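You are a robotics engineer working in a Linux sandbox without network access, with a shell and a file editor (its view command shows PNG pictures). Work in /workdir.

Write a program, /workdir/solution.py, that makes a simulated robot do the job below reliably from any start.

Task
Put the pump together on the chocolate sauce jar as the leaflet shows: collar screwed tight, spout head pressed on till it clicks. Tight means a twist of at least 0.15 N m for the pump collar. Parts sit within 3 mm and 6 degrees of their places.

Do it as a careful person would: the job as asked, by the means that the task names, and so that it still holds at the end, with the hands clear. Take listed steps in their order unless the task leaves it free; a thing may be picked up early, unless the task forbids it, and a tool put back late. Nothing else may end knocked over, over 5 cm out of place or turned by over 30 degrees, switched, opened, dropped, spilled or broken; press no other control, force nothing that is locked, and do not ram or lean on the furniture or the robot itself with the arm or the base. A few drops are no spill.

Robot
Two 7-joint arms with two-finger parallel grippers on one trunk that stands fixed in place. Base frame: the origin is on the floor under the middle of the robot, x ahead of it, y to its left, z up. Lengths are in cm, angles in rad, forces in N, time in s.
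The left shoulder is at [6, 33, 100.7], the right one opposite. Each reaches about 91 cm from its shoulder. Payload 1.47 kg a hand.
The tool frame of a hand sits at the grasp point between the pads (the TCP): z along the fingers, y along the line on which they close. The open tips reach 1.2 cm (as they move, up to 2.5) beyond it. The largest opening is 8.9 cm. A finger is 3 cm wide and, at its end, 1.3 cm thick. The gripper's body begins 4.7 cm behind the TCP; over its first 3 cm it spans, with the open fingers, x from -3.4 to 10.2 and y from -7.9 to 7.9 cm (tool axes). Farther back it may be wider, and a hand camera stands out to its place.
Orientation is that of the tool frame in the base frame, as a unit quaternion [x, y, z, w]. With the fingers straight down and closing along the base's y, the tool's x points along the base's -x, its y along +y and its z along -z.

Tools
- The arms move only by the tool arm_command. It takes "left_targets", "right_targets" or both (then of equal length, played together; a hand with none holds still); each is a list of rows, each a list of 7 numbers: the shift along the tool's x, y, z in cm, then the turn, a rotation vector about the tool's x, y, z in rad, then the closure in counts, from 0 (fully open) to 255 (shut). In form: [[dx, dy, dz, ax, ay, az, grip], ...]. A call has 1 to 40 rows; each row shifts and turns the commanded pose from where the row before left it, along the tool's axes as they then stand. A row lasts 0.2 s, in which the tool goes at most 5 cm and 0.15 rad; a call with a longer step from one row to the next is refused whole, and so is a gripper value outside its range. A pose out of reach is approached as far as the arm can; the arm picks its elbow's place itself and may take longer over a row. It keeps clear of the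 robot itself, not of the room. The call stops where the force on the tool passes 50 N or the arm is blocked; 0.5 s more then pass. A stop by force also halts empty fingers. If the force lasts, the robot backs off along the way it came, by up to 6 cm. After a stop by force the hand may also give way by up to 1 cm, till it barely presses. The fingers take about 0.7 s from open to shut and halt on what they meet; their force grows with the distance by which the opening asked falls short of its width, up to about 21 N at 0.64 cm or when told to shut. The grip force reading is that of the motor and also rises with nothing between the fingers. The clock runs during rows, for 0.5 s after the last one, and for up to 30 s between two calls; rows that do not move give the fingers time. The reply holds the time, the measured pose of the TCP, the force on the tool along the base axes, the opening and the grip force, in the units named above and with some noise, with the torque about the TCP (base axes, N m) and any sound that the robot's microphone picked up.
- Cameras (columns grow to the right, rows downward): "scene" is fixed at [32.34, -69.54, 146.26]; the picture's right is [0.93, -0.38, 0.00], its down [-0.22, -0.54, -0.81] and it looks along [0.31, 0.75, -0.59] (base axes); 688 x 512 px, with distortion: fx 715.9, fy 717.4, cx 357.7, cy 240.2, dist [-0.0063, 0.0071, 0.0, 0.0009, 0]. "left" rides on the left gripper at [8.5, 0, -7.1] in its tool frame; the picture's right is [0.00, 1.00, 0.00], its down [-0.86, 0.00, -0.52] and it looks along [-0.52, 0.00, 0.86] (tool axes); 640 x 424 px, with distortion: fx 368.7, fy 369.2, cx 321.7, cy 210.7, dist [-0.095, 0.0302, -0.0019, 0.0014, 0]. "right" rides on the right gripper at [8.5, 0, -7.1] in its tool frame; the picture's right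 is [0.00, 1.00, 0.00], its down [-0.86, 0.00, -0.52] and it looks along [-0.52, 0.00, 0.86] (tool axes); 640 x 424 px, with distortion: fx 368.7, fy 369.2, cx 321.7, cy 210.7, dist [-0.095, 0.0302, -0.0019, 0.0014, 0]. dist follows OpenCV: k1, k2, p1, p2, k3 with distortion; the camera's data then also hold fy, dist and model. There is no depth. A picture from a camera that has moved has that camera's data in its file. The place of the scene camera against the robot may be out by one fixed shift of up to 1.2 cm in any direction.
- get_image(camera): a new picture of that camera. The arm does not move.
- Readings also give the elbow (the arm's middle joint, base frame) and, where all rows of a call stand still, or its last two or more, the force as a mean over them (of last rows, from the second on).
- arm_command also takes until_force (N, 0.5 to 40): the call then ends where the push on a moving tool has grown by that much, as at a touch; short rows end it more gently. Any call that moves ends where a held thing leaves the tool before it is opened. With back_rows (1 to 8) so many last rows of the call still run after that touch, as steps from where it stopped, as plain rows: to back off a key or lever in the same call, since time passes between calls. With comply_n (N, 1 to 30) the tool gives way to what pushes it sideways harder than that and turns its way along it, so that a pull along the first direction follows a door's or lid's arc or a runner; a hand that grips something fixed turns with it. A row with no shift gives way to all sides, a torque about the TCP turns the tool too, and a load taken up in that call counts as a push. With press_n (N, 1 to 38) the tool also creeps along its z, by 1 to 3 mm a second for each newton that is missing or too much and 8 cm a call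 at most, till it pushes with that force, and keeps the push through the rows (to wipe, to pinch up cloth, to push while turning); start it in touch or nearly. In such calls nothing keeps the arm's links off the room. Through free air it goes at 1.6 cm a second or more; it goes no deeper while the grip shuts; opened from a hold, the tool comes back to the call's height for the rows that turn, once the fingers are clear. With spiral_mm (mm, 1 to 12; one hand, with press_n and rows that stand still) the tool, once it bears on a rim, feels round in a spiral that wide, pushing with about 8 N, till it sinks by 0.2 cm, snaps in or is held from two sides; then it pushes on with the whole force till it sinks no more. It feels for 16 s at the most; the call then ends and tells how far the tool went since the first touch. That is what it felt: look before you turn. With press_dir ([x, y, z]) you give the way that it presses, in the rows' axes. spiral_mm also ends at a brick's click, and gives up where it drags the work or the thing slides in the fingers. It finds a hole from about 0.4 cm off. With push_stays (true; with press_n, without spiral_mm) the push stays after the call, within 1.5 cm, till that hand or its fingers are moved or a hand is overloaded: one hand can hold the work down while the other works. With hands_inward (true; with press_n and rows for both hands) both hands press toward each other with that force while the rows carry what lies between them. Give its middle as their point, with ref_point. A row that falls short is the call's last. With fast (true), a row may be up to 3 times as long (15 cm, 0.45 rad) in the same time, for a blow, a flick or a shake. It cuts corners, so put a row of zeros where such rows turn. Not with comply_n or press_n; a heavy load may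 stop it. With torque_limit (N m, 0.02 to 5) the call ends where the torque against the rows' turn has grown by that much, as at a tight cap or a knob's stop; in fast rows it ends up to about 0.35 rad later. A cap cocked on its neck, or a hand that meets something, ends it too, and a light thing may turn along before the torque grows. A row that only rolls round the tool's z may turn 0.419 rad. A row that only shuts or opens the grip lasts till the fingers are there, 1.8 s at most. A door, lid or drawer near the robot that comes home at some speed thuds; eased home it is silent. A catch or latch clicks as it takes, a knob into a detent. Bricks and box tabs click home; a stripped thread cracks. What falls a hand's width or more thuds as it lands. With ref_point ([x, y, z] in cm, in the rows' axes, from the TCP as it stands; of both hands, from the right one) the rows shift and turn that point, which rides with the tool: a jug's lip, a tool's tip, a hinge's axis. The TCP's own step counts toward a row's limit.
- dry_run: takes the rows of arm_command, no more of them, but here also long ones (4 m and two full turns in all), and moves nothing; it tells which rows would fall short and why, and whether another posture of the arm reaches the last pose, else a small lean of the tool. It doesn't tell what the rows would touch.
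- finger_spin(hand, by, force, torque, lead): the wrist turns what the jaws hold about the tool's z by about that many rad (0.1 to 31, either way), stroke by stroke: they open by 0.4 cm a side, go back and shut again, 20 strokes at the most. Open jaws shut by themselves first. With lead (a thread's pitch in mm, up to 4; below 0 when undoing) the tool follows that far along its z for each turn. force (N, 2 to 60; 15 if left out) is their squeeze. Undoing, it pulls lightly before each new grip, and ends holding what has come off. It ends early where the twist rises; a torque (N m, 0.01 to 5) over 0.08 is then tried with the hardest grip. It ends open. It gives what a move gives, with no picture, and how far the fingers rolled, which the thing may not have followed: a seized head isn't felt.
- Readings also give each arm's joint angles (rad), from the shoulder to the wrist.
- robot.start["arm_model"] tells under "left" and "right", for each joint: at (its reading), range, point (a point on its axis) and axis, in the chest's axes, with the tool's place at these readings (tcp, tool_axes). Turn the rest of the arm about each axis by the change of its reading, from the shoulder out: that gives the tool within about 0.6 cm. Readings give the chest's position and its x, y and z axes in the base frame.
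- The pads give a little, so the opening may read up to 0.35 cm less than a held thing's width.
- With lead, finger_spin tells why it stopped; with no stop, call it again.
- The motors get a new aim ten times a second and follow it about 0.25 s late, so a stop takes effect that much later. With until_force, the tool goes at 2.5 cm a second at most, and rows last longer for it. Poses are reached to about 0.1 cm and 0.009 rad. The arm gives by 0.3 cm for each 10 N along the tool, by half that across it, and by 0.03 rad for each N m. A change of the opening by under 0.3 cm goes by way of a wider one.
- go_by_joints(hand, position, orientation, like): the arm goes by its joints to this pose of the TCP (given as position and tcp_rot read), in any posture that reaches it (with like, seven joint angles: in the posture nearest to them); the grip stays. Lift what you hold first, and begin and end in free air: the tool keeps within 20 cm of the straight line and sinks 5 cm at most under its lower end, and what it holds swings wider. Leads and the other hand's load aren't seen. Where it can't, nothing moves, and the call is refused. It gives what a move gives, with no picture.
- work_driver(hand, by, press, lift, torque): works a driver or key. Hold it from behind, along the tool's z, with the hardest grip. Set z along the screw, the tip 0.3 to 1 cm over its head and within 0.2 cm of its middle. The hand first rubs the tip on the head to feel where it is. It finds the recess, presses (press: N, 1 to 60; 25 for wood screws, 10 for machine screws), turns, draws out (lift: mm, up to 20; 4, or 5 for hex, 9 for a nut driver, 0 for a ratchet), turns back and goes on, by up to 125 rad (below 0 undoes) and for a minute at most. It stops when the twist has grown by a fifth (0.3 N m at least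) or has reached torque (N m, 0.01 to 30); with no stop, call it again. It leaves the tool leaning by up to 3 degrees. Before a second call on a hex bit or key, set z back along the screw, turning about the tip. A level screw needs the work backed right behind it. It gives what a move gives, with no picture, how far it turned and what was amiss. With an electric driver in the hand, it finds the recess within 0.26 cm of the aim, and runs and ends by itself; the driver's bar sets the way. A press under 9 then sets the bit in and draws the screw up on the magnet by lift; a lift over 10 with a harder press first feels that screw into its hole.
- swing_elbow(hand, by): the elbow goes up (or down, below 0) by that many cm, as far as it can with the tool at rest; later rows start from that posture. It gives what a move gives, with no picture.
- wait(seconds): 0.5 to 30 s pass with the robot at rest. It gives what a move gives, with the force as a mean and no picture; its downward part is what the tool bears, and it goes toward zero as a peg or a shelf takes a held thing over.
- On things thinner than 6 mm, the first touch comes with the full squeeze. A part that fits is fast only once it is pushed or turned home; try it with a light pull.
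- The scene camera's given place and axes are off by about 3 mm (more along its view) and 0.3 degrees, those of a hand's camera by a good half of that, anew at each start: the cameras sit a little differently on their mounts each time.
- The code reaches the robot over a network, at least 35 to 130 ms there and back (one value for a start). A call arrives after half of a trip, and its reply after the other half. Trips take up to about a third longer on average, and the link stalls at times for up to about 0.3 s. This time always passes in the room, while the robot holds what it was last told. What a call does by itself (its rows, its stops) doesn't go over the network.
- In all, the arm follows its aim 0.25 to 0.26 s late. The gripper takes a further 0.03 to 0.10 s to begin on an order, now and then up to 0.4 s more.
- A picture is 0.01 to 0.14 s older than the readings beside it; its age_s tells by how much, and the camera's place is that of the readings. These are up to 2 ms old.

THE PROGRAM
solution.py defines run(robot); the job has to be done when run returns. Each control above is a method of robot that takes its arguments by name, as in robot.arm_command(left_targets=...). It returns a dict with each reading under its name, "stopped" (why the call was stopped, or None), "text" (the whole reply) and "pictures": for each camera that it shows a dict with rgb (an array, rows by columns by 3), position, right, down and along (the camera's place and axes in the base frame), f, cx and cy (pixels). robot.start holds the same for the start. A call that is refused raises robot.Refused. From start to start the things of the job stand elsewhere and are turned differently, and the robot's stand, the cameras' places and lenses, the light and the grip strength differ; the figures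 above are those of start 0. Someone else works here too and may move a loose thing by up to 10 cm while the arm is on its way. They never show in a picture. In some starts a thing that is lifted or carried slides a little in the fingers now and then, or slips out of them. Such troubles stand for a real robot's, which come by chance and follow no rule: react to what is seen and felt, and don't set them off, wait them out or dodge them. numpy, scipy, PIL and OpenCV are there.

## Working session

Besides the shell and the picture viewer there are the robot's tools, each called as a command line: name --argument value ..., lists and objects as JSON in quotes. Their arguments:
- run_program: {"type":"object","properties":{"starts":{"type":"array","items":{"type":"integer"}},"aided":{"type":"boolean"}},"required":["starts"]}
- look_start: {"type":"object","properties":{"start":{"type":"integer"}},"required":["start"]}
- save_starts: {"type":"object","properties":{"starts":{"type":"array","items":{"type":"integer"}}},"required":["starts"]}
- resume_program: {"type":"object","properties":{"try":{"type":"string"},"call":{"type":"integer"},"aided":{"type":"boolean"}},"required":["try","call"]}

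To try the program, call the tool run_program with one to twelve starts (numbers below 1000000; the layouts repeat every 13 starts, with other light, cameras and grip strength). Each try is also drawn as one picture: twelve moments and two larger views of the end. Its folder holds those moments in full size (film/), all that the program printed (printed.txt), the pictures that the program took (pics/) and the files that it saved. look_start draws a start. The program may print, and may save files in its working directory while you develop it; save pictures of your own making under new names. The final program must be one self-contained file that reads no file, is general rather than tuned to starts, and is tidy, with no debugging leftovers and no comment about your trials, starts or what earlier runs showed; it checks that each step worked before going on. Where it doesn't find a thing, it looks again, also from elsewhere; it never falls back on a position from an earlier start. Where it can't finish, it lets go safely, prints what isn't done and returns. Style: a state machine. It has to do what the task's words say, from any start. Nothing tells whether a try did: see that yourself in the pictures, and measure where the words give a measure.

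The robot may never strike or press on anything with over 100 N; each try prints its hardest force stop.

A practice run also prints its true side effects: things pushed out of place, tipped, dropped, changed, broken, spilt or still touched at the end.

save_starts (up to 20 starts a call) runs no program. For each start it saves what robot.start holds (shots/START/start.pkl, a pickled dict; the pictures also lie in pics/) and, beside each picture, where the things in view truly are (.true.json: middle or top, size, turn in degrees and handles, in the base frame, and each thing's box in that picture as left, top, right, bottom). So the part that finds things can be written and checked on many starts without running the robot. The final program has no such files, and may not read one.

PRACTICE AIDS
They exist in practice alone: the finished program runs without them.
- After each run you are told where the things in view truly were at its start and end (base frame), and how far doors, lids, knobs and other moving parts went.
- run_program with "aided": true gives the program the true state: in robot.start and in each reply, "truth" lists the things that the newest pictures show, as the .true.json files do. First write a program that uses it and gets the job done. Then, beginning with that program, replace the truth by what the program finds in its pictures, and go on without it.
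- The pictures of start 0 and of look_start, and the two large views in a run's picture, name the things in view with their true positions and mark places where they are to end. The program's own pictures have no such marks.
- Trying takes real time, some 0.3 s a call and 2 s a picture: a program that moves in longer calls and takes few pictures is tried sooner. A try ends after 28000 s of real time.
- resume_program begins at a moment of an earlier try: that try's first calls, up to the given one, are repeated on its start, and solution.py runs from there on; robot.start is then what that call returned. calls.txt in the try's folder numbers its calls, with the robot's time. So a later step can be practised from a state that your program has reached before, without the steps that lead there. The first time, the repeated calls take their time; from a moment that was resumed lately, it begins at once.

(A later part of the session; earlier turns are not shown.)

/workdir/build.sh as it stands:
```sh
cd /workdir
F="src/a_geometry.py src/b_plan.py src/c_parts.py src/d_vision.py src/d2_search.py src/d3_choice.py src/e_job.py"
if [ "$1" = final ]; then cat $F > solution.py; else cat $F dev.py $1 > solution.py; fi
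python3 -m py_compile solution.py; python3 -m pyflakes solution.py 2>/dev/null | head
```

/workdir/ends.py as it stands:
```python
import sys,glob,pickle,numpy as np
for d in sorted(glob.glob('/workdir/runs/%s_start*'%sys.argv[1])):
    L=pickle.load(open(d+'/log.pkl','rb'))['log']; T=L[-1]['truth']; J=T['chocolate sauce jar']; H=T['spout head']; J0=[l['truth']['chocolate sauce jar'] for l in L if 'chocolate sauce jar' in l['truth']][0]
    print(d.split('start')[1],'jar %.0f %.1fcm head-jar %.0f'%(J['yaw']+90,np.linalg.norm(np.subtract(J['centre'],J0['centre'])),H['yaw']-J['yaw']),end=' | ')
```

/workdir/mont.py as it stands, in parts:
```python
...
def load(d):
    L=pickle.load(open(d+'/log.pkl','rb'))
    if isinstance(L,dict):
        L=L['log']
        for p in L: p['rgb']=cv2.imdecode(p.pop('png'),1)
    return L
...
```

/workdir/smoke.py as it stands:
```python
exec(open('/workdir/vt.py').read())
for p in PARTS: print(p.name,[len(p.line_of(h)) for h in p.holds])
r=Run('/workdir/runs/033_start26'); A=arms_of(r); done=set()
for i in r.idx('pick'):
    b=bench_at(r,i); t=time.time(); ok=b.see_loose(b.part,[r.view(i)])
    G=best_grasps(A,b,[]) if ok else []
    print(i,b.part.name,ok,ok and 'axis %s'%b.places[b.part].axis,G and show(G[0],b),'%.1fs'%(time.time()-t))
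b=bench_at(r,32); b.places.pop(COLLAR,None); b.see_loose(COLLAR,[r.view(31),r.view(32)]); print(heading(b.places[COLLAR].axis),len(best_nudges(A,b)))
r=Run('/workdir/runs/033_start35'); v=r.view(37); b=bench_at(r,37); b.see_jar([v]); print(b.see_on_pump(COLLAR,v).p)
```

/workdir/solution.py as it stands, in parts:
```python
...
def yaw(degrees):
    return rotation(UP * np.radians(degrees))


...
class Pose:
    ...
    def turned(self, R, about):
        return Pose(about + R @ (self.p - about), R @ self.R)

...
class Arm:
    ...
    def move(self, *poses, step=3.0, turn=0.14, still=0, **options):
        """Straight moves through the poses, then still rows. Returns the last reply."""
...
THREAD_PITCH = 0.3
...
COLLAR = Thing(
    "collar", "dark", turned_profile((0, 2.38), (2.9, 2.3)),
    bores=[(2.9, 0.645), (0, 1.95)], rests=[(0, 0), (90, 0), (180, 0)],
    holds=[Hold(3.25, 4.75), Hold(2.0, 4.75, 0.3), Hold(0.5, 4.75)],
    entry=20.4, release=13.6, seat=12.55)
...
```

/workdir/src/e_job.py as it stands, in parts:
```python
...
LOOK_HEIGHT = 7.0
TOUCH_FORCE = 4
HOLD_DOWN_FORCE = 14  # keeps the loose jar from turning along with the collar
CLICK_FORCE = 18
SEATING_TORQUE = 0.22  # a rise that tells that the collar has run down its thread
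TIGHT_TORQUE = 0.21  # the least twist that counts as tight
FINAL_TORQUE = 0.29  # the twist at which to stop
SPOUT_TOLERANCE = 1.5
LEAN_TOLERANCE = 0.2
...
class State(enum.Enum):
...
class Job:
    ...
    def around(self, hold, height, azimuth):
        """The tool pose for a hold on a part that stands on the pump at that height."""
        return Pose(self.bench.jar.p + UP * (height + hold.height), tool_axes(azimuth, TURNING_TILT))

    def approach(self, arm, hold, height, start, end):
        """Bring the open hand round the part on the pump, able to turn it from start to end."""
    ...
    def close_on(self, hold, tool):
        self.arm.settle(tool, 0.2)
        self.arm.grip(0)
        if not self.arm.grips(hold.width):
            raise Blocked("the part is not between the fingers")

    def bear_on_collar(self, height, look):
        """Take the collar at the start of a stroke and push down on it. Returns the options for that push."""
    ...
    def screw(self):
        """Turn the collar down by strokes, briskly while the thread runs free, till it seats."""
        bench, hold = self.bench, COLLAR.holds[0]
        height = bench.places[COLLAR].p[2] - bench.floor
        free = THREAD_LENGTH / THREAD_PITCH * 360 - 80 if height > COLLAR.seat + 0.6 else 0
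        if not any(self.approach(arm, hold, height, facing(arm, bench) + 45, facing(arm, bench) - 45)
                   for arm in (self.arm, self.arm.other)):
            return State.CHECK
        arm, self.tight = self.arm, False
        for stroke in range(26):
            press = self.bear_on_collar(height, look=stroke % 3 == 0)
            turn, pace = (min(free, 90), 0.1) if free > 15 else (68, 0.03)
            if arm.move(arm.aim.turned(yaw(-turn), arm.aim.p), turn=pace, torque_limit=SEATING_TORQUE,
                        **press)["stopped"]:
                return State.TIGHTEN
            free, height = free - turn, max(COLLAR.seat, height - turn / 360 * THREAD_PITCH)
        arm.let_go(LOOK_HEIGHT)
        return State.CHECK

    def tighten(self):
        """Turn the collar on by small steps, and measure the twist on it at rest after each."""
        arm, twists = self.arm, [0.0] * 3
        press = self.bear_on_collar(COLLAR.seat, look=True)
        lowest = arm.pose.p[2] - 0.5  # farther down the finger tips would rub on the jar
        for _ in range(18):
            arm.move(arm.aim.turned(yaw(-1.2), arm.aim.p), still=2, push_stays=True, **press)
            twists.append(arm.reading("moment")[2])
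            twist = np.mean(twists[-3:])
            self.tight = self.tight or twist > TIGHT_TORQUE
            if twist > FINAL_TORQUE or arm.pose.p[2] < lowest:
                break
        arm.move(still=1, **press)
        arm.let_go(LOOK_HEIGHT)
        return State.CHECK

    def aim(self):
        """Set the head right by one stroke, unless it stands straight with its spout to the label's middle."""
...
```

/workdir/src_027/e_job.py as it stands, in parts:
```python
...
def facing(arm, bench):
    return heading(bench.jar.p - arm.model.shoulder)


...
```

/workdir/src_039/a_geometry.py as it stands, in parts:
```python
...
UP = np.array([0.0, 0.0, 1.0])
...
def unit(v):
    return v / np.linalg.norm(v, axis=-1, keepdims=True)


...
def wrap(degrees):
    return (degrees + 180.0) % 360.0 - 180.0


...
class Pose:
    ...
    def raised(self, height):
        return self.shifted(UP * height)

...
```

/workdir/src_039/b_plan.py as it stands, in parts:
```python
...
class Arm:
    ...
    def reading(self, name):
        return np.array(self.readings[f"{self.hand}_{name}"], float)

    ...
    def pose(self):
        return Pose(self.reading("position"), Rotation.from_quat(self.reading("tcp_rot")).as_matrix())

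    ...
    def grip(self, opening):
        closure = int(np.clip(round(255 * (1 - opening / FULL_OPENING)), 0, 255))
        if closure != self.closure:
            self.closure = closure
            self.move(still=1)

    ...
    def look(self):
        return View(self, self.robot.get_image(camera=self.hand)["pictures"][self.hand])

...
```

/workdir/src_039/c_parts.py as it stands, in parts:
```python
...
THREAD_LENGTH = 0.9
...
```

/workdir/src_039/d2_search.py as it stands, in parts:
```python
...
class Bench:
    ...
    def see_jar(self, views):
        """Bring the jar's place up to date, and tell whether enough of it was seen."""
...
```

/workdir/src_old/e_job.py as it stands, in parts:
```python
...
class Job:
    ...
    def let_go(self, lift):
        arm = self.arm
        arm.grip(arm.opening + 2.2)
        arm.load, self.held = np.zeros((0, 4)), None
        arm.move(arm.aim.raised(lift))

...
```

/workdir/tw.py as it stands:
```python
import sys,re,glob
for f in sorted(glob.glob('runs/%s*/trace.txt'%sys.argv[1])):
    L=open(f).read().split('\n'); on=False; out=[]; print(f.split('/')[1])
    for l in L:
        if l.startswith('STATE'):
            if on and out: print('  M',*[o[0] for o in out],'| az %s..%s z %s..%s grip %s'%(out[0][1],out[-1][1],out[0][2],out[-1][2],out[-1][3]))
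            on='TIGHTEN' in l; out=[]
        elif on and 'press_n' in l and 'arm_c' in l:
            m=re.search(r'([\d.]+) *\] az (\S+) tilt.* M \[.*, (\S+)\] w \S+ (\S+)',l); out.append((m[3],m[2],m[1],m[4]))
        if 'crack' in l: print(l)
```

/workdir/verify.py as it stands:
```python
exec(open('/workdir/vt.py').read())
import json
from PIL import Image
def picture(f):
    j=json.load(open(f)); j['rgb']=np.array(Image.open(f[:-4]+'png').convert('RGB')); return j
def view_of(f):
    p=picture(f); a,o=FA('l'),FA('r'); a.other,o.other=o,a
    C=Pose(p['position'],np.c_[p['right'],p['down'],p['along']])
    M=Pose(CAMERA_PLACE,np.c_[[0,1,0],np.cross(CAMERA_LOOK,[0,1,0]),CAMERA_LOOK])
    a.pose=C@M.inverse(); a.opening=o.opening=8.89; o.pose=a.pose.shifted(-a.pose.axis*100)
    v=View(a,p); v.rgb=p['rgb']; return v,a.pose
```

```bash
cd /workdir && python3 - <<'E'
import glob,re
g={}
for f in glob.glob('runs/*/trace.txt'):
    m=re.findall(r"w 4\.[678]\d* (\d\d\.\d)",open(f).read())
    if m and 'start' in f: g[int(f.split('start')[1].split('/')[0])]=float(m[0])
print(len(g),sorted(g.values()))
s=open('src/e_job.py').read()
old=s[s.index('        for stroke in range(26):'):s.index('    def tighten(self):')]
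new='''        for stroke in range(18):
            press = self.bear_on_collar(height, look=stroke % 3 == 0)
            turn, pace = (min(free, 90), 0.1) if free > 15 else (68, 0.03)
            reply = arm.move(arm.aim.turned(yaw(-turn), arm.aim.p), turn=pace, torque_limit=SEATING_TORQUE, **press)
            if reply["stopped"]:
                break
            free, height = free - turn, max(COLLAR.seat, height - turn / 360 * THREAD_PITCH)
        return State.TIGHTEN

'''
s=s.replace(old,new)
open('src/e_job.py','w').write(s)
E
sed -n '/def bear_on_collar/,/def aim/p' src/e_job.py; bash build.sh final; awk 'length>120' solution.py | wc -l; grep -n -i -E "print|trial|start [0-9]|open\(|pickle|truth|debug" solution.py; python3 smoke.py 2>&1 | tail -3
```

```text
60 [20.0, 20.4, 20.9, 21.2, 21.4, 23.1, 23.3, 23.6, 23.9, 23.9, 24.1, 24.4, 24.6, 24.9, 25.6, 26.9, 27.0, 27.1, 27.3, 27.3, 27.4, 27.5, 27.5, 27.5, 27.6, 27.6, 27.6, 27.6, 27.7, 27.7, 27.7, 27.8, 27.8, 27.8, 27.8, 27.8, 27.8, 27.8, 27.8, 27.8, 27.8, 27.9, 27.9, 27.9, 27.9, 27.9, 28.0, 28.0, 28.0, 28.0, 28.0, 28.2, 28.2, 28.2, 28.2, 28.3, 28.3, 28.3, 28.6, 28.7]
    def bear_on_collar(self, height, look):
        """Take the collar at the start of a stroke and push down on it. Returns the options for that push."""
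        arm, hold = self.arm, COLLAR.holds[0]
        start = facing(arm, self.bench) + 45
        arm.grip(hold.width + 1.9)
        arm.move(arm.aim.raised(1.5), self.around(hold, height + 1.5, start), still=1)
        if look:
            self.bench.see_jar([arm.look()])
        self.close_on(hold, self.around(hold, height, start))
        inward = unit((arm.model.shoulder - arm.pose.p) * [1, 1, 0])  # an arm that bears down also shoves outwards
        press = {"press_n": HOLD_DOWN_FORCE, "press_dir": (arm.pose.R.T @ unit(0.16 * inward - UP)).tolist()}
        arm.move(still=5, push_stays=True, **press)
        return press

    def screw(self):
        """Turn the collar down by strokes, briskly while the thread runs free, till it seats."""
        bench, hold = self.bench, COLLAR.holds[0]
        height = bench.places[COLLAR].p[2] - bench.floor
        free = THREAD_LENGTH / THREAD_PITCH * 360 - 80 if height > COLLAR.seat + 0.6 else 0
        if not any(self.approach(arm, hold, height, facing(arm, bench) + 45, facing(arm, bench) - 45)
                   for arm in (self.arm, self.arm.other)):
            return State.CHECK
        arm, self.tight = self.arm, False
        for stroke in range(18):
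            press = self.bear_on_collar(height, look=stroke % 3 == 0)
            turn, pace = (min(free, 90), 0.1) if free > 15 else (68, 0.03)
            reply = arm.move(arm.aim.turned(yaw(-turn), arm.aim.p), turn=pace, torque_limit=SEATING_TORQUE, **press)
            if reply["stopped"]:
                break
            free, height = free - turn, max(COLLAR.seat, height - turn / 360 * THREAD_PITCH)
        return State.TIGHTEN

    def tighten(self):
        """Turn the collar on by small steps, and measure the twist on it at rest after each."""
        arm, twists = self.arm, [0.0] * 3
        press = self.bear_on_collar(COLLAR.seat, look=True)
        lowest = arm.pose.p[2] - 0.5  # farther down the finger tips would rub on the jar
        for _ in range(18):
            arm.move(arm.aim.turned(yaw(-1.2), arm.aim.p), still=2, push_stays=True, **press)
            twists.append(arm.reading("moment")[2])
            twist = np.mean(twists[-3:])
            self.tight = self.tight or twist > TIGHT_TORQUE
            if twist > FINAL_TORQUE or arm.pose.p[2] < lowest:
                break
        arm.move(still=1, **press)
        arm.let_go(LOOK_HEIGHT)
        return State.CHECK

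    def aim(self):
0
648:TRIALS = np.random.default_rng(0).normal(size=(900, 6)) * np.linspace(0, 1.3, 900)[:, None] ** 0.3
894:        trials = TRIALS[:, :count] @ spread.T
896:        columns = np.clip(np.round(trials @ J.T).astype(int) + reach, 0, 2 * reach)
898:        x = x + trials[(30 * votes / (votes.max() + 1e-9) - ((x + trials) ** 2).sum(1) / 2).argmax()]
1404:            print(f"Not fitted: {missing}. {reason}")
59 spout head True axis [0. 0. 1.] l c0.2 FIT t45 h3.3 d0.0 w3.8 o2.2 az-5 lean45 side0 7.7s
59.607250080046455 0
[69.56 -4.04 87.3 ]
```

```bash
cd /workdir && sed -i 's/TRIALS/PROBES/g; s/\btrials\b/probes/g' src/d_vision.py && bash build.sh final && python3 smoke.py 2>&1 | tail -2 && cp solution.py sol_044.py && rm -rf src_044 && cp -r src src_044 && cat v2.py | head -40
```

```text
59.607250080046455 0
[69.56 -4.04 87.3 ]
exec(open('/workdir/verify.py').read())
# usage: v2.py RUN start:x:y:headyaw ...
ims=[]; ends=[]
for a in sys.argv[2:]:
    s,x,y,hy=a.split(':'); d=f'/workdir/runs/{sys.argv[1]}_start{s}'
    F=sorted(f for f in glob.glob(d+'/pics/*.json') if 'scene' not in f and 'true' not in f and '/000_' not in f)
    jar=Pose([float(x),float(y),74.8]); kinds=''; last=None
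    for f in F:
        v,T=view_of(f); tilt=lean(T.axis,-UP)
        k='S' if abs(T.p[2]-105.8)<2.2 and abs(tilt-40)<1.5 else 'x' if abs(tilt-88)<1 else 'c' if abs(tilt-75)<1 and T.p[2]>92 else 'p' if T.p[2]<94 else '.'
        kinds+=k
        if k=='c': last=v
    J=fit(JAR,jar,[last],shifts(.3,*LEVEL,UP)).pose; lab=find_label([last],J)
    print(s,kinds,'label %.1f spout %.0f diff %.1f'%(wrap(lab-180),float(hy)+90,wrap(float(hy)-90-lab)))
    e=cv2.imread(sorted(glob.glob(d+'/film/*.png'))[-1]); ends.append((s,e,v.rgb[...,::-1]))
rows=[]
for s,e,t in ends:
    h,w=e.shape[:2]; e=cv2.resize(e[int(h*.2):int(h*.75),int(w*.3):int(w*.75)],(240,220),interpolation=cv2.INTER_CUBIC); t=cv2.resize(t[80:330,195:445],(220,220))
    im=np.hstack([e,t]); cv2.putText(im,s,(4,16),0,.6,(0,255,255),2); rows.append(im)
while len(rows)%3: rows.append(rows[0]*0)
cv2.imwrite('v/a.png',np.vstack([np.hstack(rows[k:k+3]) for k in range(0,len(rows),3)]))
```

run_program --starts '[200,201,202,203,204,205,206,207,208,209,210,211]'

```text
start 200: the program ran to its end; ended at 703 s after 469 calls; force stops 0; side effects: none; picture: runs/044_start200/film.png
truly, at the start (base frame, cm): pump barrel middle [57.0, -8.5, 76.2], turned -75.0 degrees; pump spring middle [59.0, 26.9, 76.8], turned -86.0 degrees; pump plunger middle [62.5, 10.0, 79.0], turned -90.0 degrees; pump collar middle [66.7, -25.4, 76.2], turned -136.0 degrees; spout head middle [55.8, -23.2, 76.3], turned -177.0 degrees; chocolate sauce jar middle [69.5, -4.0, 81.7], turned -90.0 degrees; sauce pump board middle [73.5, -4.0, 76.1], turned -90.0 degrees
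truly, at the end (base frame, cm): pump plunger middle [69.8, -3.9, 90.9], turned -117.0 degrees; pump collar middle [69.7, -3.9, 88.8], turned -152.0 degrees; spout head middle [67.5, -3.9, 95.4], turned -91.0 degrees

start 201: the program ran to its end; ended at 852 s after 494 calls; force stops 0; side effects: none; picture: runs/044_start201/film.png
truly, at the start (base frame, cm): pump barrel middle [63.3, 46.8, 76.3], turned -58.0 degrees; pump spring middle [74.8, 36.9, 76.8], turned -3.0 degrees; pump plunger middle [62.5, 30.0, 79.0], turned -90.0 degrees; pump collar middle [77.8, 1.4, 76.2], turned 52.0 degrees; spout head middle [69.8, -7.9, 76.3], turned 90.0 degrees
truly, at the end (base frame, cm): pump plunger middle [69.5, 16.1, 90.9], turned -36.0 degrees; pump collar middle [69.6, 16.1, 88.8], turned 15.0 degrees; spout head middle [67.3, 16.1, 95.5], turned -92.0 degrees

start 202: the program ran to its end; ended at 732 s after 467 calls; force stops 0; side effects: none; picture: runs/044_start202/film.png
truly, at the start (base frame, cm): pump barrel middle [68.3, 34.4, 76.3], turned 148.0 degrees; pump spring middle [58.2, 18.8, 76.8], turned 135.0 degrees; pump plunger middle [62.5, 25.0, 79.0], turned -90.0 degrees; pump collar middle [81.3, -7.3, 76.2], turned -165.0 degrees; spout head middle [56.0, 8.8, 76.3], turned -92.0 degrees
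truly, at the end (base frame, cm): pump plunger middle [69.4, 11.2, 90.9], turned -111.0 degrees; pump collar middle [69.3, 11.1, 88.8], turned -140.0 degrees; spout head middle [67.2, 11.2, 95.5], turned -92.0 degrees

start 203: the program ran to its end; ended at 1019 s after 680 calls; force stops 0; side effects: none; picture: runs/044_start203/film.png
truly, at the start (base frame, cm): pump barrel middle [63.7, -1.2, 76.3], turned -151.0 degrees; pump spring middle [61.6, 15.1, 76.8], turned 160.0 degrees; pump plunger middle [67.5, 15.0, 79.0], turned -90.0 degrees; pump collar middle [73.0, -9.8, 76.2], turned 88.0 degrees; spout head middle [63.7, -12.3, 76.3], turned 102.0 degrees
truly, at the end (base frame, cm): pump plunger middle [73.8, 1.0, 90.9], turned -155.0 degrees; pump collar middle [73.7, 1.1, 88.8], turned 100.0 degrees; spout head middle [71.6, 1.1, 95.5], turned -91.0 degrees

start 204: the program ran to its end; ended at 712 s after 453 calls; force stops 0; side effects: none; picture: runs/044_start204/film.png
truly, at the start (base frame, cm): pump barrel middle [69.9, 27.0, 76.3], turned 122.0 degrees; pump spring middle [70.3, 7.5, 76.8], turned 18.0 degrees; pump plunger middle [62.5, 10.0, 79.0], turned -90.0 degrees; pump collar middle [55.1, -12.0, 76.2], turned 46.0 degrees; spout head middle [71.0, -19.3, 76.3], turned 175.0 degrees; chocolate sauce jar middle [69.5, -4.0, 81.7], turned -90.0 degrees
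truly, at the end (base frame, cm): pump plunger middle [69.5, -3.9, 90.9], turned -110.0 degrees; pump collar middle [69.5, -3.9, 88.8], turned 56.0 degrees; spout head middle [67.3, -3.9, 95.5], turned -91.0 degrees

start 205: the program ran to its end; ended at 767 s after 501 calls; force stops 0; side effects: none; picture: runs/044_start205/film.png
truly, at the start (base frame, cm): pump barrel middle [73.6, 21.2, 76.3], turned -123.0 degrees; pump spring middle [60.7, 15.0, 76.8], turned -13.0 degrees; pump plunger middle [62.5, 10.0, 79.0], turned -90.0 degrees; pump collar middle [59.0, -19.0, 76.2], turned 139.0 degrees; spout head middle [69.2, -34.0, 76.3], turned 96.0 degrees
truly, at the end (base frame, cm): pump plunger middle [69.6, -3.9, 90.9], turned -116.0 degrees; pump collar middle [69.6, -3.9, 88.8], turned 137.0 degrees; spout head middle [67.4, -3.9, 95.5], turned -91.0 degrees

start 206: the program ran to its end; ended at 736 s after 467 calls; force stops 0; side effects: none; picture: runs/044_start206/film.png
truly, at the start (base frame, cm): pump barrel middle [57.4, -3.8, 76.3], turned -180.0 degrees; pump spring middle [67.2, 25.9, 76.8], turned -35.0 degrees; pump plunger middle [62.5, 10.0, 79.0], turned -90.0 degrees; pump collar middle [73.3, -19.0, 76.2], turned -118.0 degrees; spout head middle [56.2, -21.4, 76.3], turned 51.0 degrees
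truly, at the end (base frame, cm): pump plunger middle [69.8, -3.9, 90.9], turned -132.0 degrees; pump collar middle [69.8, -4.0, 88.8], turned -120.0 degrees; spout head middle [67.5, -3.9, 95.5], turned -91.0 degrees

start 207: the program ran to its end; ended at 806 s after 483 calls; force stops 0; side effects: none; picture: runs/044_start207/film.png
truly, at the start (base frame, cm): pump barrel middle [61.6, 3.3, 76.2], turned -80.0 degrees; pump spring middle [64.5, -4.6, 76.8], turned -178.0 degrees; pump plunger middle [67.5, 10.0, 79.0], turned -90.0 degrees; pump collar middle [71.1, -15.1, 76.2], turned -109.0 degrees; spout head middle [75.0, -25.8, 76.3], turned 105.0 degrees
truly, at the end (base frame, cm): pump plunger middle [74.5, -3.9, 90.9], turned -48.0 degrees; pump collar middle [74.5, -3.9, 88.8], turned -125.0 degrees; spout head middle [72.3, -3.8, 95.5], turned -91.0 degrees

start 208: the program ran to its end; ended at 704 s after 449 calls; force stops 0; side effects: none; picture: runs/044_start208/film.png
truly, at the start (base frame, cm): pump barrel middle [67.7, -9.6, 76.3], turned 143.0 degrees; pump spring middle [55.9, 9.7, 76.8], turned -17.0 degrees; pump plunger middle [62.5, 20.0, 79.0], turned -90.0 degrees; pump collar middle [73.6, -24.6, 76.2], turned -16.0 degrees; spout head middle [56.0, 3.3, 76.3], turned -75.0 degrees
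truly, at the end (base frame, cm): pump plunger middle [69.6, 6.1, 90.9], turned -113.0 degrees; pump collar middle [69.6, 6.1, 88.8], turned 5.0 degrees; spout head middle [67.4, 6.2, 95.4], turned -91.0 degrees

start 209: the program ran to its end; ended at 694 s after 429 calls; force stops 0; side effects: none; picture: runs/044_start209/film.png
truly, at the start (base frame, cm): pump barrel middle [69.2, 30.6, 76.3], turned -115.0 degrees; pump spring middle [68.4, 19.3, 76.8], turned -32.0 degrees; pump plunger middle [67.5, 15.0, 79.0], turned -90.0 degrees; pump collar middle [61.6, 12.2, 76.2], turned -50.0 degrees; spout head middle [65.7, -25.6, 76.3], turned -11.0 degrees; chocolate sauce jar middle [74.5, 1.0, 81.7], turned -90.0 degrees
truly, at the end (base frame, cm): pump plunger middle [74.5, 0.9, 90.9], turned -117.0 degrees; pump collar middle [74.5, 0.9, 88.8], turned -85.0 degrees; spout head middle [72.2, 0.9, 95.4], turned -91.0 degrees

start 210: the program ran to its end; ended at 743 s after 458 calls; force stops 0; side effects: none; picture: runs/044_start210/film.png
truly, at the start (base frame, cm): pump barrel middle [62.0, 26.6, 76.3], turned -122.0 degrees; pump spring middle [61.0, 19.5, 76.8], turned 99.0 degrees; pump plunger middle [67.5, 20.0, 79.0], turned -90.0 degrees; pump collar middle [71.9, -19.2, 76.2], turned -12.0 degrees; spout head middle [62.1, 5.5, 76.3], turned 110.0 degrees
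truly, at the end (base frame, cm): pump plunger middle [74.7, 5.8, 90.9], turned 167.0 degrees; pump collar middle [74.8, 5.9, 88.8], turned 1.0 degrees; spout head middle [72.5, 5.9, 95.5], turned -92.0 degrees

start 211: the program ran to its end; ended at 702 s after 438 calls; force stops 0; side effects: none; picture: runs/044_start211/film.png
truly, at the start (base frame, cm): pump barrel middle [67.8, 27.6, 76.3], turned 44.0 degrees; pump spring middle [55.1, 10.4, 76.8], turned 111.0 degrees; pump plunger middle [62.5, 15.0, 79.0], turned -90.0 degrees; pump collar middle [56.9, -2.2, 76.2], turned 125.0 degrees; spout head middle [63.0, -25.1, 76.3], turned -132.0 degrees
truly, at the end (base frame, cm): pump plunger middle [69.3, 1.3, 90.9], turned -122.0 degrees; pump collar middle [69.3, 1.3, 88.8], turned 140.0 degrees; spout head middle [67.1, 1.5, 95.5], turned -95.0 degrees
```

```bash
cd /workdir; python3 v2.py 044 200:69.7:-3.9:-91 201:69.6:16.1:-92 202:69.3:11.1:-92 203:73.7:1.1:-91 204:69.5:-3.9:-91 205:69.6:-3.9:-91 206:69.8:-4:-91 207:74.5:-3.9:-91 208:69.6:6.1:-91 209:74.5:0.9:-91 210:74.8:5.9:-92 211:69.3:1.3:-95; wc -c runs/044*/printed.txt | tail -13 | awk '{printf "%s ",$1}'; echo; head -3 runs/044_start203/calls.txt | cut -c1-200; grep -c . runs/044_start203/calls.txt
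```

```text
200 SS..c..cp.x.cp.x..p.x.cp.x.cppppppcp.x.c.. label -1.4 spout -1 diff 0.4
201 SS..c..cpcSSpcSSp.x.cp.x..p.x.cp.x.cppppppcpSSp.x.c.. label -2.8 spout -2 diff 0.8
202 SS..c..cp.x.cpSSp.x..p.x.cp.x.cppppppcpSSp.x.c. label -1.1 spout -2 diff -0.9
203 SS..c..cp.x.cp.x..p.x.cpSSp.x.cppppppcppcppcppcppcp.x.c.. label -1.0 spout -1 diff 0.0
204 SSSS..c..cp.x.cp.x..p.x.cpp.x.cppppppcp.x.c.. label -1.1 spout -1 diff 0.1
205 SS..c..cp.x..x.cp.SSp.x..p.x.cp.x.cppppppcp.x.c.. label -1.2 spout -1 diff 0.2
206 SS..c..cpcxccp.x..p.x.cp.x.cppppppcp.x.c.. label -0.8 spout -1 diff -0.2
207 SS..c..cp.x..x.cp.x..p.x.cp.x.cppppppcp.x.c.. label -1.1 spout -1 diff 0.1
208 SS..c..cp.x.cp.x..p.x.cp.x.cppppppcpp.x.c.. label -1.3 spout -1 diff 0.3
209 SS..c..cp.x.cp.x..p.x.cp.x.cppppppcp.x.c.. label -1.8 spout -1 diff 0.8
210 SS..c..cpcxccp.x..p.x.cp.x..x.cppppppcp.x.c.. label -2.4 spout -2 diff 0.4
211 SS..c..cp.x.cp.x..p.x.cp.x.cppppppcp.x.c.. label -3.9 spout -5 diff -1.1
0 0 0 0 0 0 0 0 0 0 0 0 0 
1 1.6 s go_by_joints
2 2.8 s go_by_joints
3 4.0 s go_by_joints
680
```

View /workdir/v/a.png

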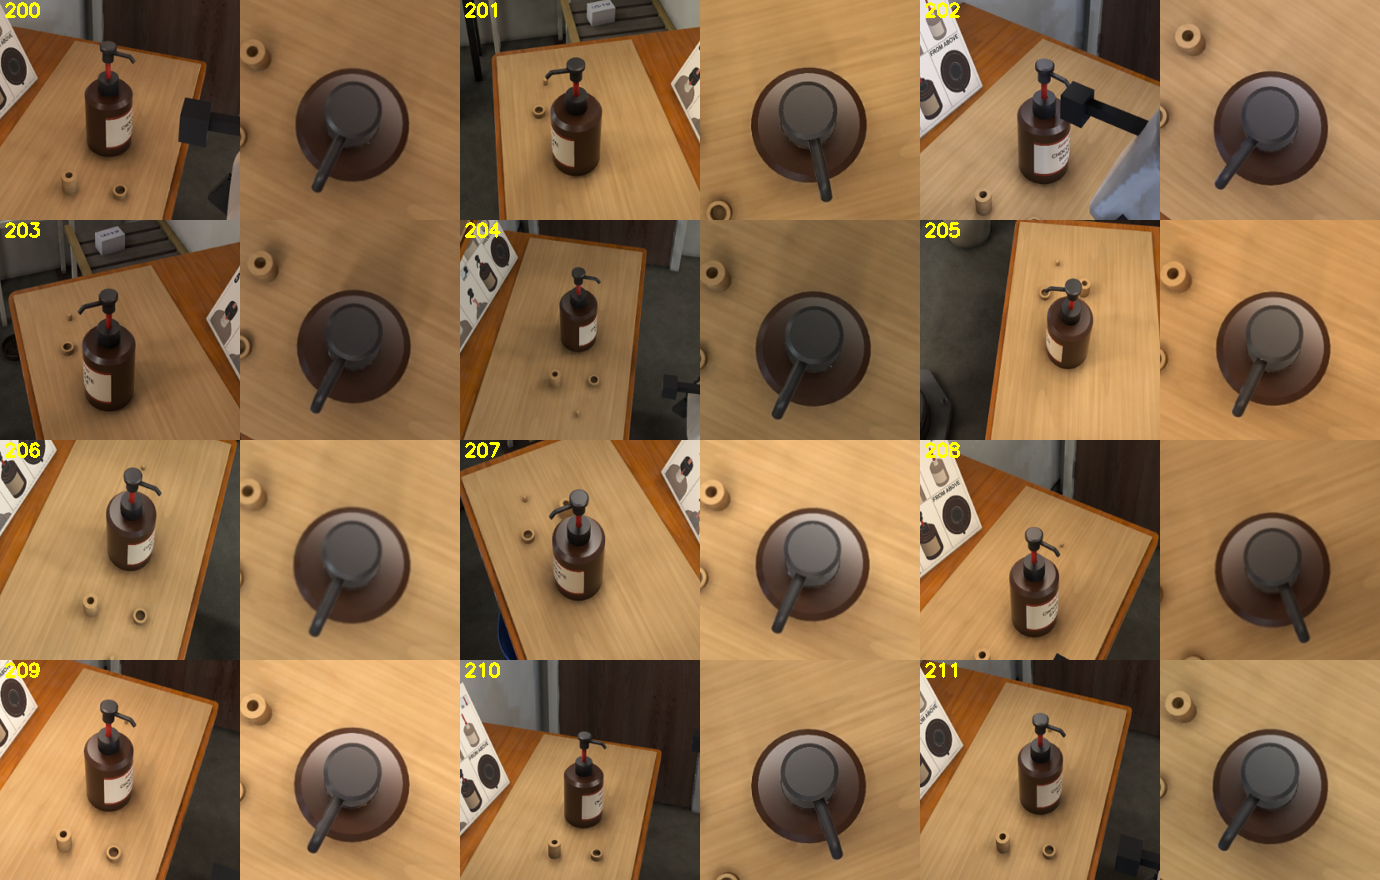

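```bash
cd /workdir && bash build.sh
```

```text
(no output)
```

run_program --starts '[203]' --aided true

```text
start 203: the program ran to its end; ended at 731 s after 494 calls; force stops 0; side effects: none; picture: runs/045_start203/film.png
truly, at the start (base frame, cm): pump barrel middle [63.7, -1.2, 76.3], turned -151.0 degrees; pump spring middle [61.6, 15.1, 76.8], turned 160.0 degrees; pump plunger middle [67.5, 15.0, 79.0], turned -90.0 degrees; pump collar middle [73.0, -9.8, 76.2], turned 88.0 degrees; spout head middle [63.7, -12.3, 76.3], turned 102.0 degrees
truly, at the end (base frame, cm): pump plunger middle [74.3, 1.1, 90.9], turned -158.0 degrees; pump collar middle [74.4, 1.1, 88.8], turned 45.0 degrees; spout head middle [72.1, 1.1, 95.5], turned -91.0 degrees
sur cal PICK0 . PICK1 . PICK2 . PICK3 . scr tig che PICK4 . aim aim
```

```bash
cd /workdir && cp sol_044.py solution.py; python3 tw.py 045; grep -E "see_on_pump collar|torque grew" runs/045_start203/trace.txt | cut -c1-220; python3 - <<'E'
import pickle
D=pickle.load(open('/workdir/runs/045_start203/log.pkl','rb'))
for l in D['log']:
    if l['tag'] in('screw','tighten') or l['job']['fitted']==3 and l['tag']=='check':
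        t=l['truth']; print(l['call'],l['tag'],(t['pump collar']['yaw']-t['chocolate sauce jar']['yaw']+180)%360-180,t['pump collar']['centre'][2],t['chocolate sauce jar']['yaw'],end=' | ')
E
echo; awk '{print $2}' runs/044_start203/calls.txt | awk 'NR>1{printf "%.1f ",$1-p}{p=$1}' | cut -d' ' -f335-620 | fold -w 200
```

```text
045_start203
  M -0.03 0.1 0.03 0.05 0.05 0.09 0.08 0.2 0.17 0.25 0.31 0.35 0.28 | az 71.3..58.7 z 90.49..90.01 grip 20.0
  > see_on_pump collar proud 0.89 ERR [ 0.08  0.06 -0.02] tilt 0/0 yaw 0/-35 cpu 0.1
  #370 t=551.6 arm_c r 40 {'torque_limit': 0.22, 'press_n': 14} [74.36  1.07 90.14] az 33.4 tilt 44.5 F [-0.6, -0.6, 0.0] M [-0.05, 0.0, -0.11] w 4.64 19.2 stopped in row 23 (right hand): the torque grew by the amount as
  > see_on_pump collar proud -0.04 ERR [-0.01  0.   -0.06] tilt 0/0 yaw 0/-45 cpu 0.1
278 check 145.0 89.7 -90.0 | 290 screw 145.0 89.7 -90.0 | 309 screw -124.0 89.5 -90.0 | 328 screw -33.0 89.3 -90.0 | 347 screw 57.0 89.1 -90.0 | 366 screw 169.0 88.9 -90.0 | 373 tighten 138.0 88.8 -90.0 | 410 check 136.0 88.8 -91.0 | 
3.8 1.4 3.4 0.1 1.1 1.8 1.6 3.7 1.6 3.4 0.9 1.8 1.5 3.8 1.4 3.4 0.9 1.2 1.6 3.7 1.9 3.4 0.1 1.1 1.6 1.6 3.8 1.4 3.3 1.0 1.7 1.5 3.8 1.4 3.4 0.9 1.7 1.6 8.6 1.4 2.7 0.1 1.9 1.5 6.4 1.0 2.1 0.1 1.1 1.0 
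1.7 1.5 1.2 1.2 1.2 1.1 1.2 1.2 1.1 1.2 1.2 1.2 1.1 1.2 0.7 1.5 1.3 1.0 1.3 1.3 1.2 1.1 1.8 1.2 1.1 1.1 1.5 1.9 1.0 1.1 1.1 1.2 1.3 1.3 1.2 0.8 0.1 1.6 1.5 1.3 1.2 1.1 1.1 1.0 1.0 0.8 5.0 3.4 1.2 0.0 
1.2 1.7 1.5 1.1 1.0 1.1 0.1 1.2 1.6 1.6 1.2 1.1 1.2 1.2 1.1 1.2 1.1 1.2 1.2 1.2 1.1 1.2 0.7 1.5 1.3 1.0 1.1 1.1 1.1 1.2 1.0 0.8 1.0 0.0 1.3 1.3 1.3 1.3 1.1 1.0 0.8 3.4 1.1 0.1 1.2 1.6 1.6 3.1 1.0 1.4 
0.0 1.2 1.7 1.5 1.2 1.2 1.1 1.2 1.2 1.1 1.2 1.2 1.1 1.2 1.2 1.2 1.1 0.8 1.4 1.3 1.0 4.8 1.2 1.0 1.1 1.2 1.1 1.2 1.2 0.8 0.0 2.4 1.2 1.2 1.1 1.2 1.0 1.0 0.8 0.7 5.0 3.4 1.1 0.1 1.1 1.7 1.6 0.9 1.0 1.2 
0.0 1.2 1.5 1.5 1.2 1.2 1.1 1.2 1.2 1.2 1.1 1.4 1.2 1.1 1.2 1.2 0.7 1.6 1.4 1.0 1.1 1.3 1.4 1.4 1.3 1.3 1.1 1.2 0.1 1.2 4.6 3.3 1.2 0.1 1.2 1.6 1.6 1.0 1.0 1.2 0.0 1.2 1.7 1.5 1.2 1.1 1.2 1.2 1.1 1.2 
1.2 1.2 1.1 1.2 1.2 1.1 1.2 1.2 0.7 1.4 1.4 0.9 4.7 2.1 1.1 1.0 1.1 1.1 1.2 0.7 0.1 10.0 1.1 1.4 1.8 1.9 1.1 1.1 1.2 1.1 0.8 0.1 2.4 3.0 1.6 1.6
```

```bash
cd /workdir && python3 - <<'E'
s=open('src/e_job.py').read()
a=s.index('    def bear_on_collar('); b=s.index('    def aim(self):')
s=s[:a]+'''    def bear_on_collar(self, height, azimuth, look):
        """Take the collar anew and push down on it, so that the loose jar stays. Returns the options for that push."""
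        arm, hold = self.arm, COLLAR.holds[0]
        arm.grip(hold.width + 1.9)
        arm.move(arm.aim.raised(1.5), self.around(hold, height + 1.5, azimuth), still=1)
        if look:
            self.bench.see_jar([arm.look()])
        self.close_on(hold, self.around(hold, height, azimuth))
        inward = unit((arm.model.shoulder - arm.pose.p) * [1, 1, 0])  # an arm that bears down also shoves outwards
        press = {"press_n": HOLD_DOWN_SHARE * float(arm.reading("gripper_force")),
                 "press_dir": (arm.pose.R.T @ unit(0.16 * inward - UP)).tolist()}
        arm.move(still=5, push_stays=True, **press)
        return press

    def screw(self):
        """Turn the collar down by strokes, briskly while the thread runs free, till it seats."""
        bench, hold = self.bench, COLLAR.holds[0]
        height = bench.places[COLLAR].p[2] - bench.floor
        free = THREAD_LENGTH / THREAD_PITCH * 360 - 80 if height > COLLAR.seat + 0.6 else 0
        if not any(self.approach(arm, hold, height, facing(arm, bench) + 45, facing(arm, bench) - 45)
                   for arm in (self.arm, self.arm.other)):
            return State.CHECK
        arm, self.tight = self.arm, False
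        for stroke in range(18):
            press = self.bear_on_collar(height, facing(arm, bench) + 45, look=stroke % 3 == 0)
            turn, pace = (min(free, 90), 0.1) if free > 15 else (68, 0.03)
            reply = arm.move(arm.aim.turned(yaw(-turn), arm.aim.p), turn=pace, torque_limit=SEATING_TORQUE, **press)
            if reply["stopped"]:
                break
            free, height = free - turn, max(COLLAR.seat, height - turn / 360 * THREAD_PITCH)
        return State.TIGHTEN

    def tighten(self):
        """From where the pads last bit, turn the collar on by small steps, and measure the twist at rest after each."""
        arm, ahead, twists = self.arm, facing(self.arm, self.bench), [0.0] * 7
        press = self.bear_on_collar(COLLAR.seat, ahead + max(wrap(arm.pose.azimuth - ahead) + 2, -25), look=True)
        lowest = arm.pose.p[2] - 0.5  # farther down the finger tips would rub on the jar
        for _ in range(18):
            arm.move(arm.aim.turned(yaw(-1.2), arm.aim.p), still=2, push_stays=True, **press)
            twists.append(arm.reading("moment")[2])
            self.tight = self.tight or np.mean(twists[-3:]) > TIGHT_TORQUE
            if np.mean(twists[-7:]) > TIGHT_TORQUE or arm.pose.p[2] < lowest:
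                break
        arm.move(still=1, **press)
        arm.let_go(LOOK_HEIGHT)
        return State.CHECK

'''+s[b:]
s=s.replace('HOLD_DOWN_FORCE = 14  # keeps the loose jar from turning along with the collar\n','HOLD_DOWN_SHARE = 0.5  # of the grip force: with a harder push the pads would slide down the collar\n')
s=s.replace('TIGHT_TORQUE = 0.21  # the least twist that counts as tight\nFINAL_TORQUE = 0.29  # the twist at which to stop\n','TIGHT_TORQUE = 0.22  # the least twist that counts as tight, with a margin\n')
open('src/e_job.py','w').write(s)
E
grep -c HOLD_DOWN_FORCE src/*.py | grep -v ":0"; bash build.sh; python3 - <<'E'
import glob,re
g={}
for f in glob.glob('/workdir/runs/0[34]*/trace.txt'):
    m=re.findall(r"w 4\.[678]\d* (\d\d\.\d)",open(f).read())
    if m: g[int(f.split('start')[1].split('/')[0])]=float(m[0])
print(sorted((v,k) for k,v in g.items() if v<25))
E
```

```text
[(20.0, 106), (20.4, 9), (20.8, 203), (20.9, 115), (21.2, 103), (21.4, 2), (23.1, 116), (23.3, 26), (23.6, 110), (23.9, 29), (24.9, 31)]
```

run_program --starts '[106,9,203,115,103,2,110,119]' --aided true

```text
start 106: the program ran to its end; ended at 670 s after 429 calls; force stops 0; side effects: none; picture: runs/046_start106/film.png
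truly, at the start (base frame, cm): pump barrel middle [62.0, 26.6, 76.3], turned -122.0 degrees; pump spring middle [61.0, 19.5, 76.8], turned 99.0 degrees; pump plunger middle [67.5, 20.0, 79.0], turned -90.0 degrees; pump collar middle [71.9, -19.2, 76.2], turned -12.0 degrees; spout head middle [62.1, 5.5, 76.3], turned 110.0 degrees
truly, at the end (base frame, cm): pump plunger middle [74.9, 5.9, 90.9], turned 162.0 degrees; pump collar middle [74.9, 6.0, 88.8], turned 3.0 degrees; spout head middle [72.7, 6.1, 95.5], turned -94.0 degrees
sur cal PICK0 . PICK1 . PICK2 . PICK3 . scr tig che PICK4 . aim aim

start 9: the program ran to its end; ended at 762 s after 483 calls; force stops 0; side effects: none; picture: runs/046_start9/film.png
truly, at the start (base frame, cm): pump barrel middle [69.9, 27.0, 76.3], turned 122.0 degrees; pump spring middle [70.3, 7.5, 76.8], turned 18.0 degrees; pump plunger middle [62.5, 10.0, 79.0], turned -90.0 degrees; pump collar middle [55.1, -12.0, 76.2], turned 46.0 degrees; spout head middle [71.0, -19.3, 76.3], turned 175.0 degrees; chocolate sauce jar middle [69.5, -4.0, 81.7], turned -90.0 degrees
truly, at the end (base frame, cm): pump plunger middle [69.8, -4.1, 90.9], turned -126.0 degrees; pump collar middle [69.8, -4.0, 88.8], turned 56.0 degrees; spout head middle [67.6, -3.9, 95.5], turned -95.0 degrees
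sur cal PICK0 . PICK1 car bac che sur PICK1 . PICK2 bac che sur PICK2 . PICK3 . scr tig che PICK4 . aim

start 203: the program ran to its end; ended at 705 s after 476 calls; force stops 0; side effects: none; picture: runs/046_start203/film.png
truly, at the start (base frame, cm): pump barrel middle [63.7, -1.2, 76.3], turned -151.0 degrees; pump spring middle [61.6, 15.1, 76.8], turned 160.0 degrees; pump plunger middle [67.5, 15.0, 79.0], turned -90.0 degrees; pump collar middle [73.0, -9.8, 76.2], turned 88.0 degrees; spout head middle [63.7, -12.3, 76.3], turned 102.0 degrees
truly, at the end (base frame, cm): pump plunger middle [74.3, 1.2, 90.9], turned -158.0 degrees; pump collar middle [74.3, 1.1, 88.8], turned 43.0 degrees; spout head middle [72.1, 1.2, 95.4], turned -91.0 degrees
sur cal PICK0 . PICK1 . PICK2 . PICK3 . scr tig che PICK4 . aim aim

start 115: the program ran to its end; ended at 823 s after 518 calls; force stops 0; side effects: none; picture: runs/046_start115/film.png
truly, at the start (base frame, cm): pump barrel middle [57.4, -3.8, 76.3], turned -180.0 degrees; pump spring middle [67.2, 25.9, 76.8], turned -35.0 degrees; pump plunger middle [62.5, 10.0, 79.0], turned -90.0 degrees; pump collar middle [73.3, -19.0, 76.2], turned -118.0 degrees; spout head middle [56.2, -21.4, 76.3], turned 51.0 degrees; chocolate sauce jar middle [69.5, -4.0, 81.7], turned -90.0 degrees
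truly, at the end (base frame, cm): pump plunger middle [69.3, -3.8, 90.9], turned -130.0 degrees; pump collar middle [69.4, -3.8, 88.8], turned -130.0 degrees; spout head middle [67.1, -3.7, 95.5], turned -92.0 degrees
sur cal PICK0 . PICK1 car bac che sur PICK1 sur PICK1 . PICK2 . PICK3 sur PICK3 . scr tig che PICK4 . aim aim

start 103: the program ran to its end; ended at 788 s after 485 calls; force stops 0; side effects: none; picture: runs/046_start103/film.png
truly, at the start (base frame, cm): pump barrel middle [61.6, 3.3, 76.2], turned -80.0 degrees; pump spring middle [64.5, -4.6, 76.8], turned -178.0 degrees; pump plunger middle [67.5, 10.0, 79.0], turned -90.0 degrees; pump collar middle [71.1, -15.1, 76.2], turned -109.0 degrees; spout head middle [75.0, -25.8, 76.3], turned 105.0 degrees
truly, at the end (base frame, cm): pump plunger middle [74.4, -3.9, 90.9], turned -51.0 degrees; pump collar middle [74.4, -3.9, 88.8], turned -136.0 degrees; spout head middle [72.2, -3.9, 95.5], turned -92.0 degrees
sur cal PICK0 car ali ins . PICK1 . PICK2 . PICK3 . scr tig che PICK4 . aim aim aim

start 2: the program ran to its end; ended at 684 s after 436 calls; force stops 0; side effects: none; picture: runs/046_start2/film.png
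truly, at the start (base frame, cm): pump barrel middle [62.0, 26.6, 76.3], turned -122.0 degrees; pump spring middle [61.0, 19.5, 76.8], turned 99.0 degrees; pump plunger middle [67.5, 20.0, 79.0], turned -90.0 degrees; pump collar middle [71.9, -19.2, 76.2], turned -12.0 degrees; spout head middle [62.1, 5.5, 76.3], turned 110.0 degrees; chocolate sauce jar middle [74.5, 6.0, 81.7], turned -90.0 degrees
truly, at the end (base frame, cm): pump plunger middle [74.9, 5.9, 90.9], turned 162.0 degrees; pump collar middle [74.9, 6.0, 88.8], turned 2.0 degrees; spout head middle [72.7, 6.1, 95.5], turned -95.0 degrees
sur cal PICK0 . PICK1 . PICK2 . PICK3 . scr tig che PICK4 . aim aim

start 110: the program ran to its end; ended at 719 s after 450 calls; force stops 0; side effects: none; picture: runs/046_start110/film.png
truly, at the start (base frame, cm): pump barrel middle [63.3, 46.8, 76.3], turned -58.0 degrees; pump spring middle [74.8, 36.9, 76.8], turned -3.0 degrees; pump plunger middle [62.5, 30.0, 79.0], turned -90.0 degrees; pump collar middle [77.8, 1.4, 76.2], turned 52.0 degrees; spout head middle [69.8, -7.9, 76.3], turned 90.0 degrees
truly, at the end (base frame, cm): pump plunger middle [69.8, 15.7, 90.9], turned -39.0 degrees; pump collar middle [69.8, 15.7, 88.8], turned -10.0 degrees; spout head middle [67.6, 15.7, 95.5], turned -93.0 degrees
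sur cal PICK0 . PICK1 . PICK2 . PICK3 . scr tig che PICK4 . aim aim

start 119: the program ran to its end; ended at 685 s after 445 calls; force stops 0; side effects: none; picture: runs/046_start119/film.png
truly, at the start (base frame, cm): pump barrel middle [62.0, 26.6, 76.3], turned -122.0 degrees; pump spring middle [61.0, 19.5, 76.8], turned 99.0 degrees; pump plunger middle [67.5, 20.0, 79.0], turned -90.0 degrees; pump collar middle [71.9, -19.2, 76.2], turned -12.0 degrees; spout head middle [62.1, 5.5, 76.3], turned 110.0 degrees; chocolate sauce jar middle [74.5, 6.0, 81.7], turned -90.0 degrees
truly, at the end (base frame, cm): pump plunger middle [75.0, 6.1, 90.9], turned 165.0 degrees; pump collar middle [75.1, 6.1, 88.8], turned 4.0 degrees; spout head middle [72.9, 6.3, 95.5], turned -94.0 degrees
sur cal PICK0 . PICK1 . PICK2 . PICK3 . scr tig che PICK4 . aim aim
```

```bash
cd /workdir && cp sol_044.py solution.py; python3 tw.py 046 | cut -c1-200; python3 ends.py 046; echo; cat > rel.py <<'E'
import pickle,glob,sys
for d in sorted(glob.glob('/workdir/runs/%s_start*'%sys.argv[1])):
    D=pickle.load(open(d+'/log.pkl','rb')); print(d.split('start')[1],end=': '); seen=False
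    for l in D['log']:
        seen=seen or l['tag']=='tighten'
        if seen and l['job']['fitted']==3:
            t=l['truth']; print(l['tag'],(t['pump collar']['yaw']-t['chocolate sauce jar']['yaw']+180)%360-180,'jar',t['chocolate sauce jar']['yaw'],end=' | ')
    print()
E
python3 rel.py 046
```

```text
046_start103
  M -0.07 0.14 0.17 0.23 0.27 0.26 0.28 0.26 0.16 | az 35.8..28.4 z 90.55..90.43 grip 20.4
046_start106
  M 0.1 0.24 0.24 0.25 0.28 0.31 0.34 0.2 | az 49.1..41.9 z 90.61..90.61 grip 19.6
046_start110
  M -0.08 0.03 0.13 0.12 0.25 0.24 0.3 0.24 0.26 0.32 0.28 | az -15.3..-25.4 z 90.55..90.44 grip 22.5
046_start115
  M -0.08 0.11 0.13 0.1 0.17 0.24 0.21 0.26 0.33 0.3 0.23 | az 45.1..35.1 z 90.68..90.58 grip 19.7
046_start119
  M 0.1 0.25 0.25 0.34 0.26 0.34 0.28 0.19 | az 54.3..47.4 z 90.62..90.61 grip 28.0
046_start2
  M 0.17 0.26 0.28 0.28 0.23 0.3 0.29 0.24 | az 51.2..44.2 z 90.61..90.61 grip 21.9
046_start203
  M -0.07 0.14 0.19 0.19 0.21 0.28 0.22 0.25 0.32 0.22 | az 36.5..27.7 z 90.54..90.45 grip 20.6
046_start9
  M 0.09 0.27 0.2 0.38 0.27 0.32 0.42 0.33 | az 42.0..35.0 z 90.53..90.52 grip 20.7
103 jar -2 0.1cm head-jar 0 | 106 jar -4 0.4cm head-jar 0 | 110 jar -3 0.4cm head-jar 0 | 115 jar -2 0.2cm head-jar 0 | 119 jar -4 0.6cm head-jar 0 | 2 jar -5 0.4cm head-jar 0 | 203 jar -2 0.2cm head-jar 1 | 9 jar -4 0.3cm head-jar -1 | 
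103: tighten -42.0 jar -90.0 | check -44.0 jar -92.0 | 
106: tighten 100.0 jar -90.0 | check 97.0 jar -94.0 | 
110: tighten 86.0 jar -90.0 | check 83.0 jar -93.0 | 
115: tighten -34.0 jar -90.0 | check -38.0 jar -92.0 | 
119: tighten 100.0 jar -90.0 | check 98.0 jar -94.0 | 
2: tighten 99.0 jar -90.0 | check 97.0 jar -95.0 | 
203: tighten 138.0 jar -90.0 | check 135.0 jar -92.0 | 
9: tighten 153.0 jar -90.0 | check 150.0 jar -94.0 | 
```

```bash
cd /workdir && bash build.sh final && awk 'length>120' solution.py | wc -l && python3 smoke.py 2>&1 | tail -2 && cp solution.py sol_047.py && rm -rf src_047 && cp -r src src_047; python3 - <<'E'
import ast,re
s=open('/workdir/solution.py').read(); t=ast.parse(s)
names=[n.name for n in ast.walk(t) if isinstance(n,(ast.FunctionDef,ast.ClassDef))]+[x.id for n in t.body if isinstance(n,ast.Assign) for x in n.targets if isinstance(x,ast.Name)]
print('used once:',[n for n in names if len(re.findall(r'\b%s\b'%n,s,re.I))<2], len(s.split('\n')),'lines')
E
```

```text
0
59.607250080046455 0
[69.56 -4.04 87.3 ]
used once: ['__matmul__'] 1820 lines
```

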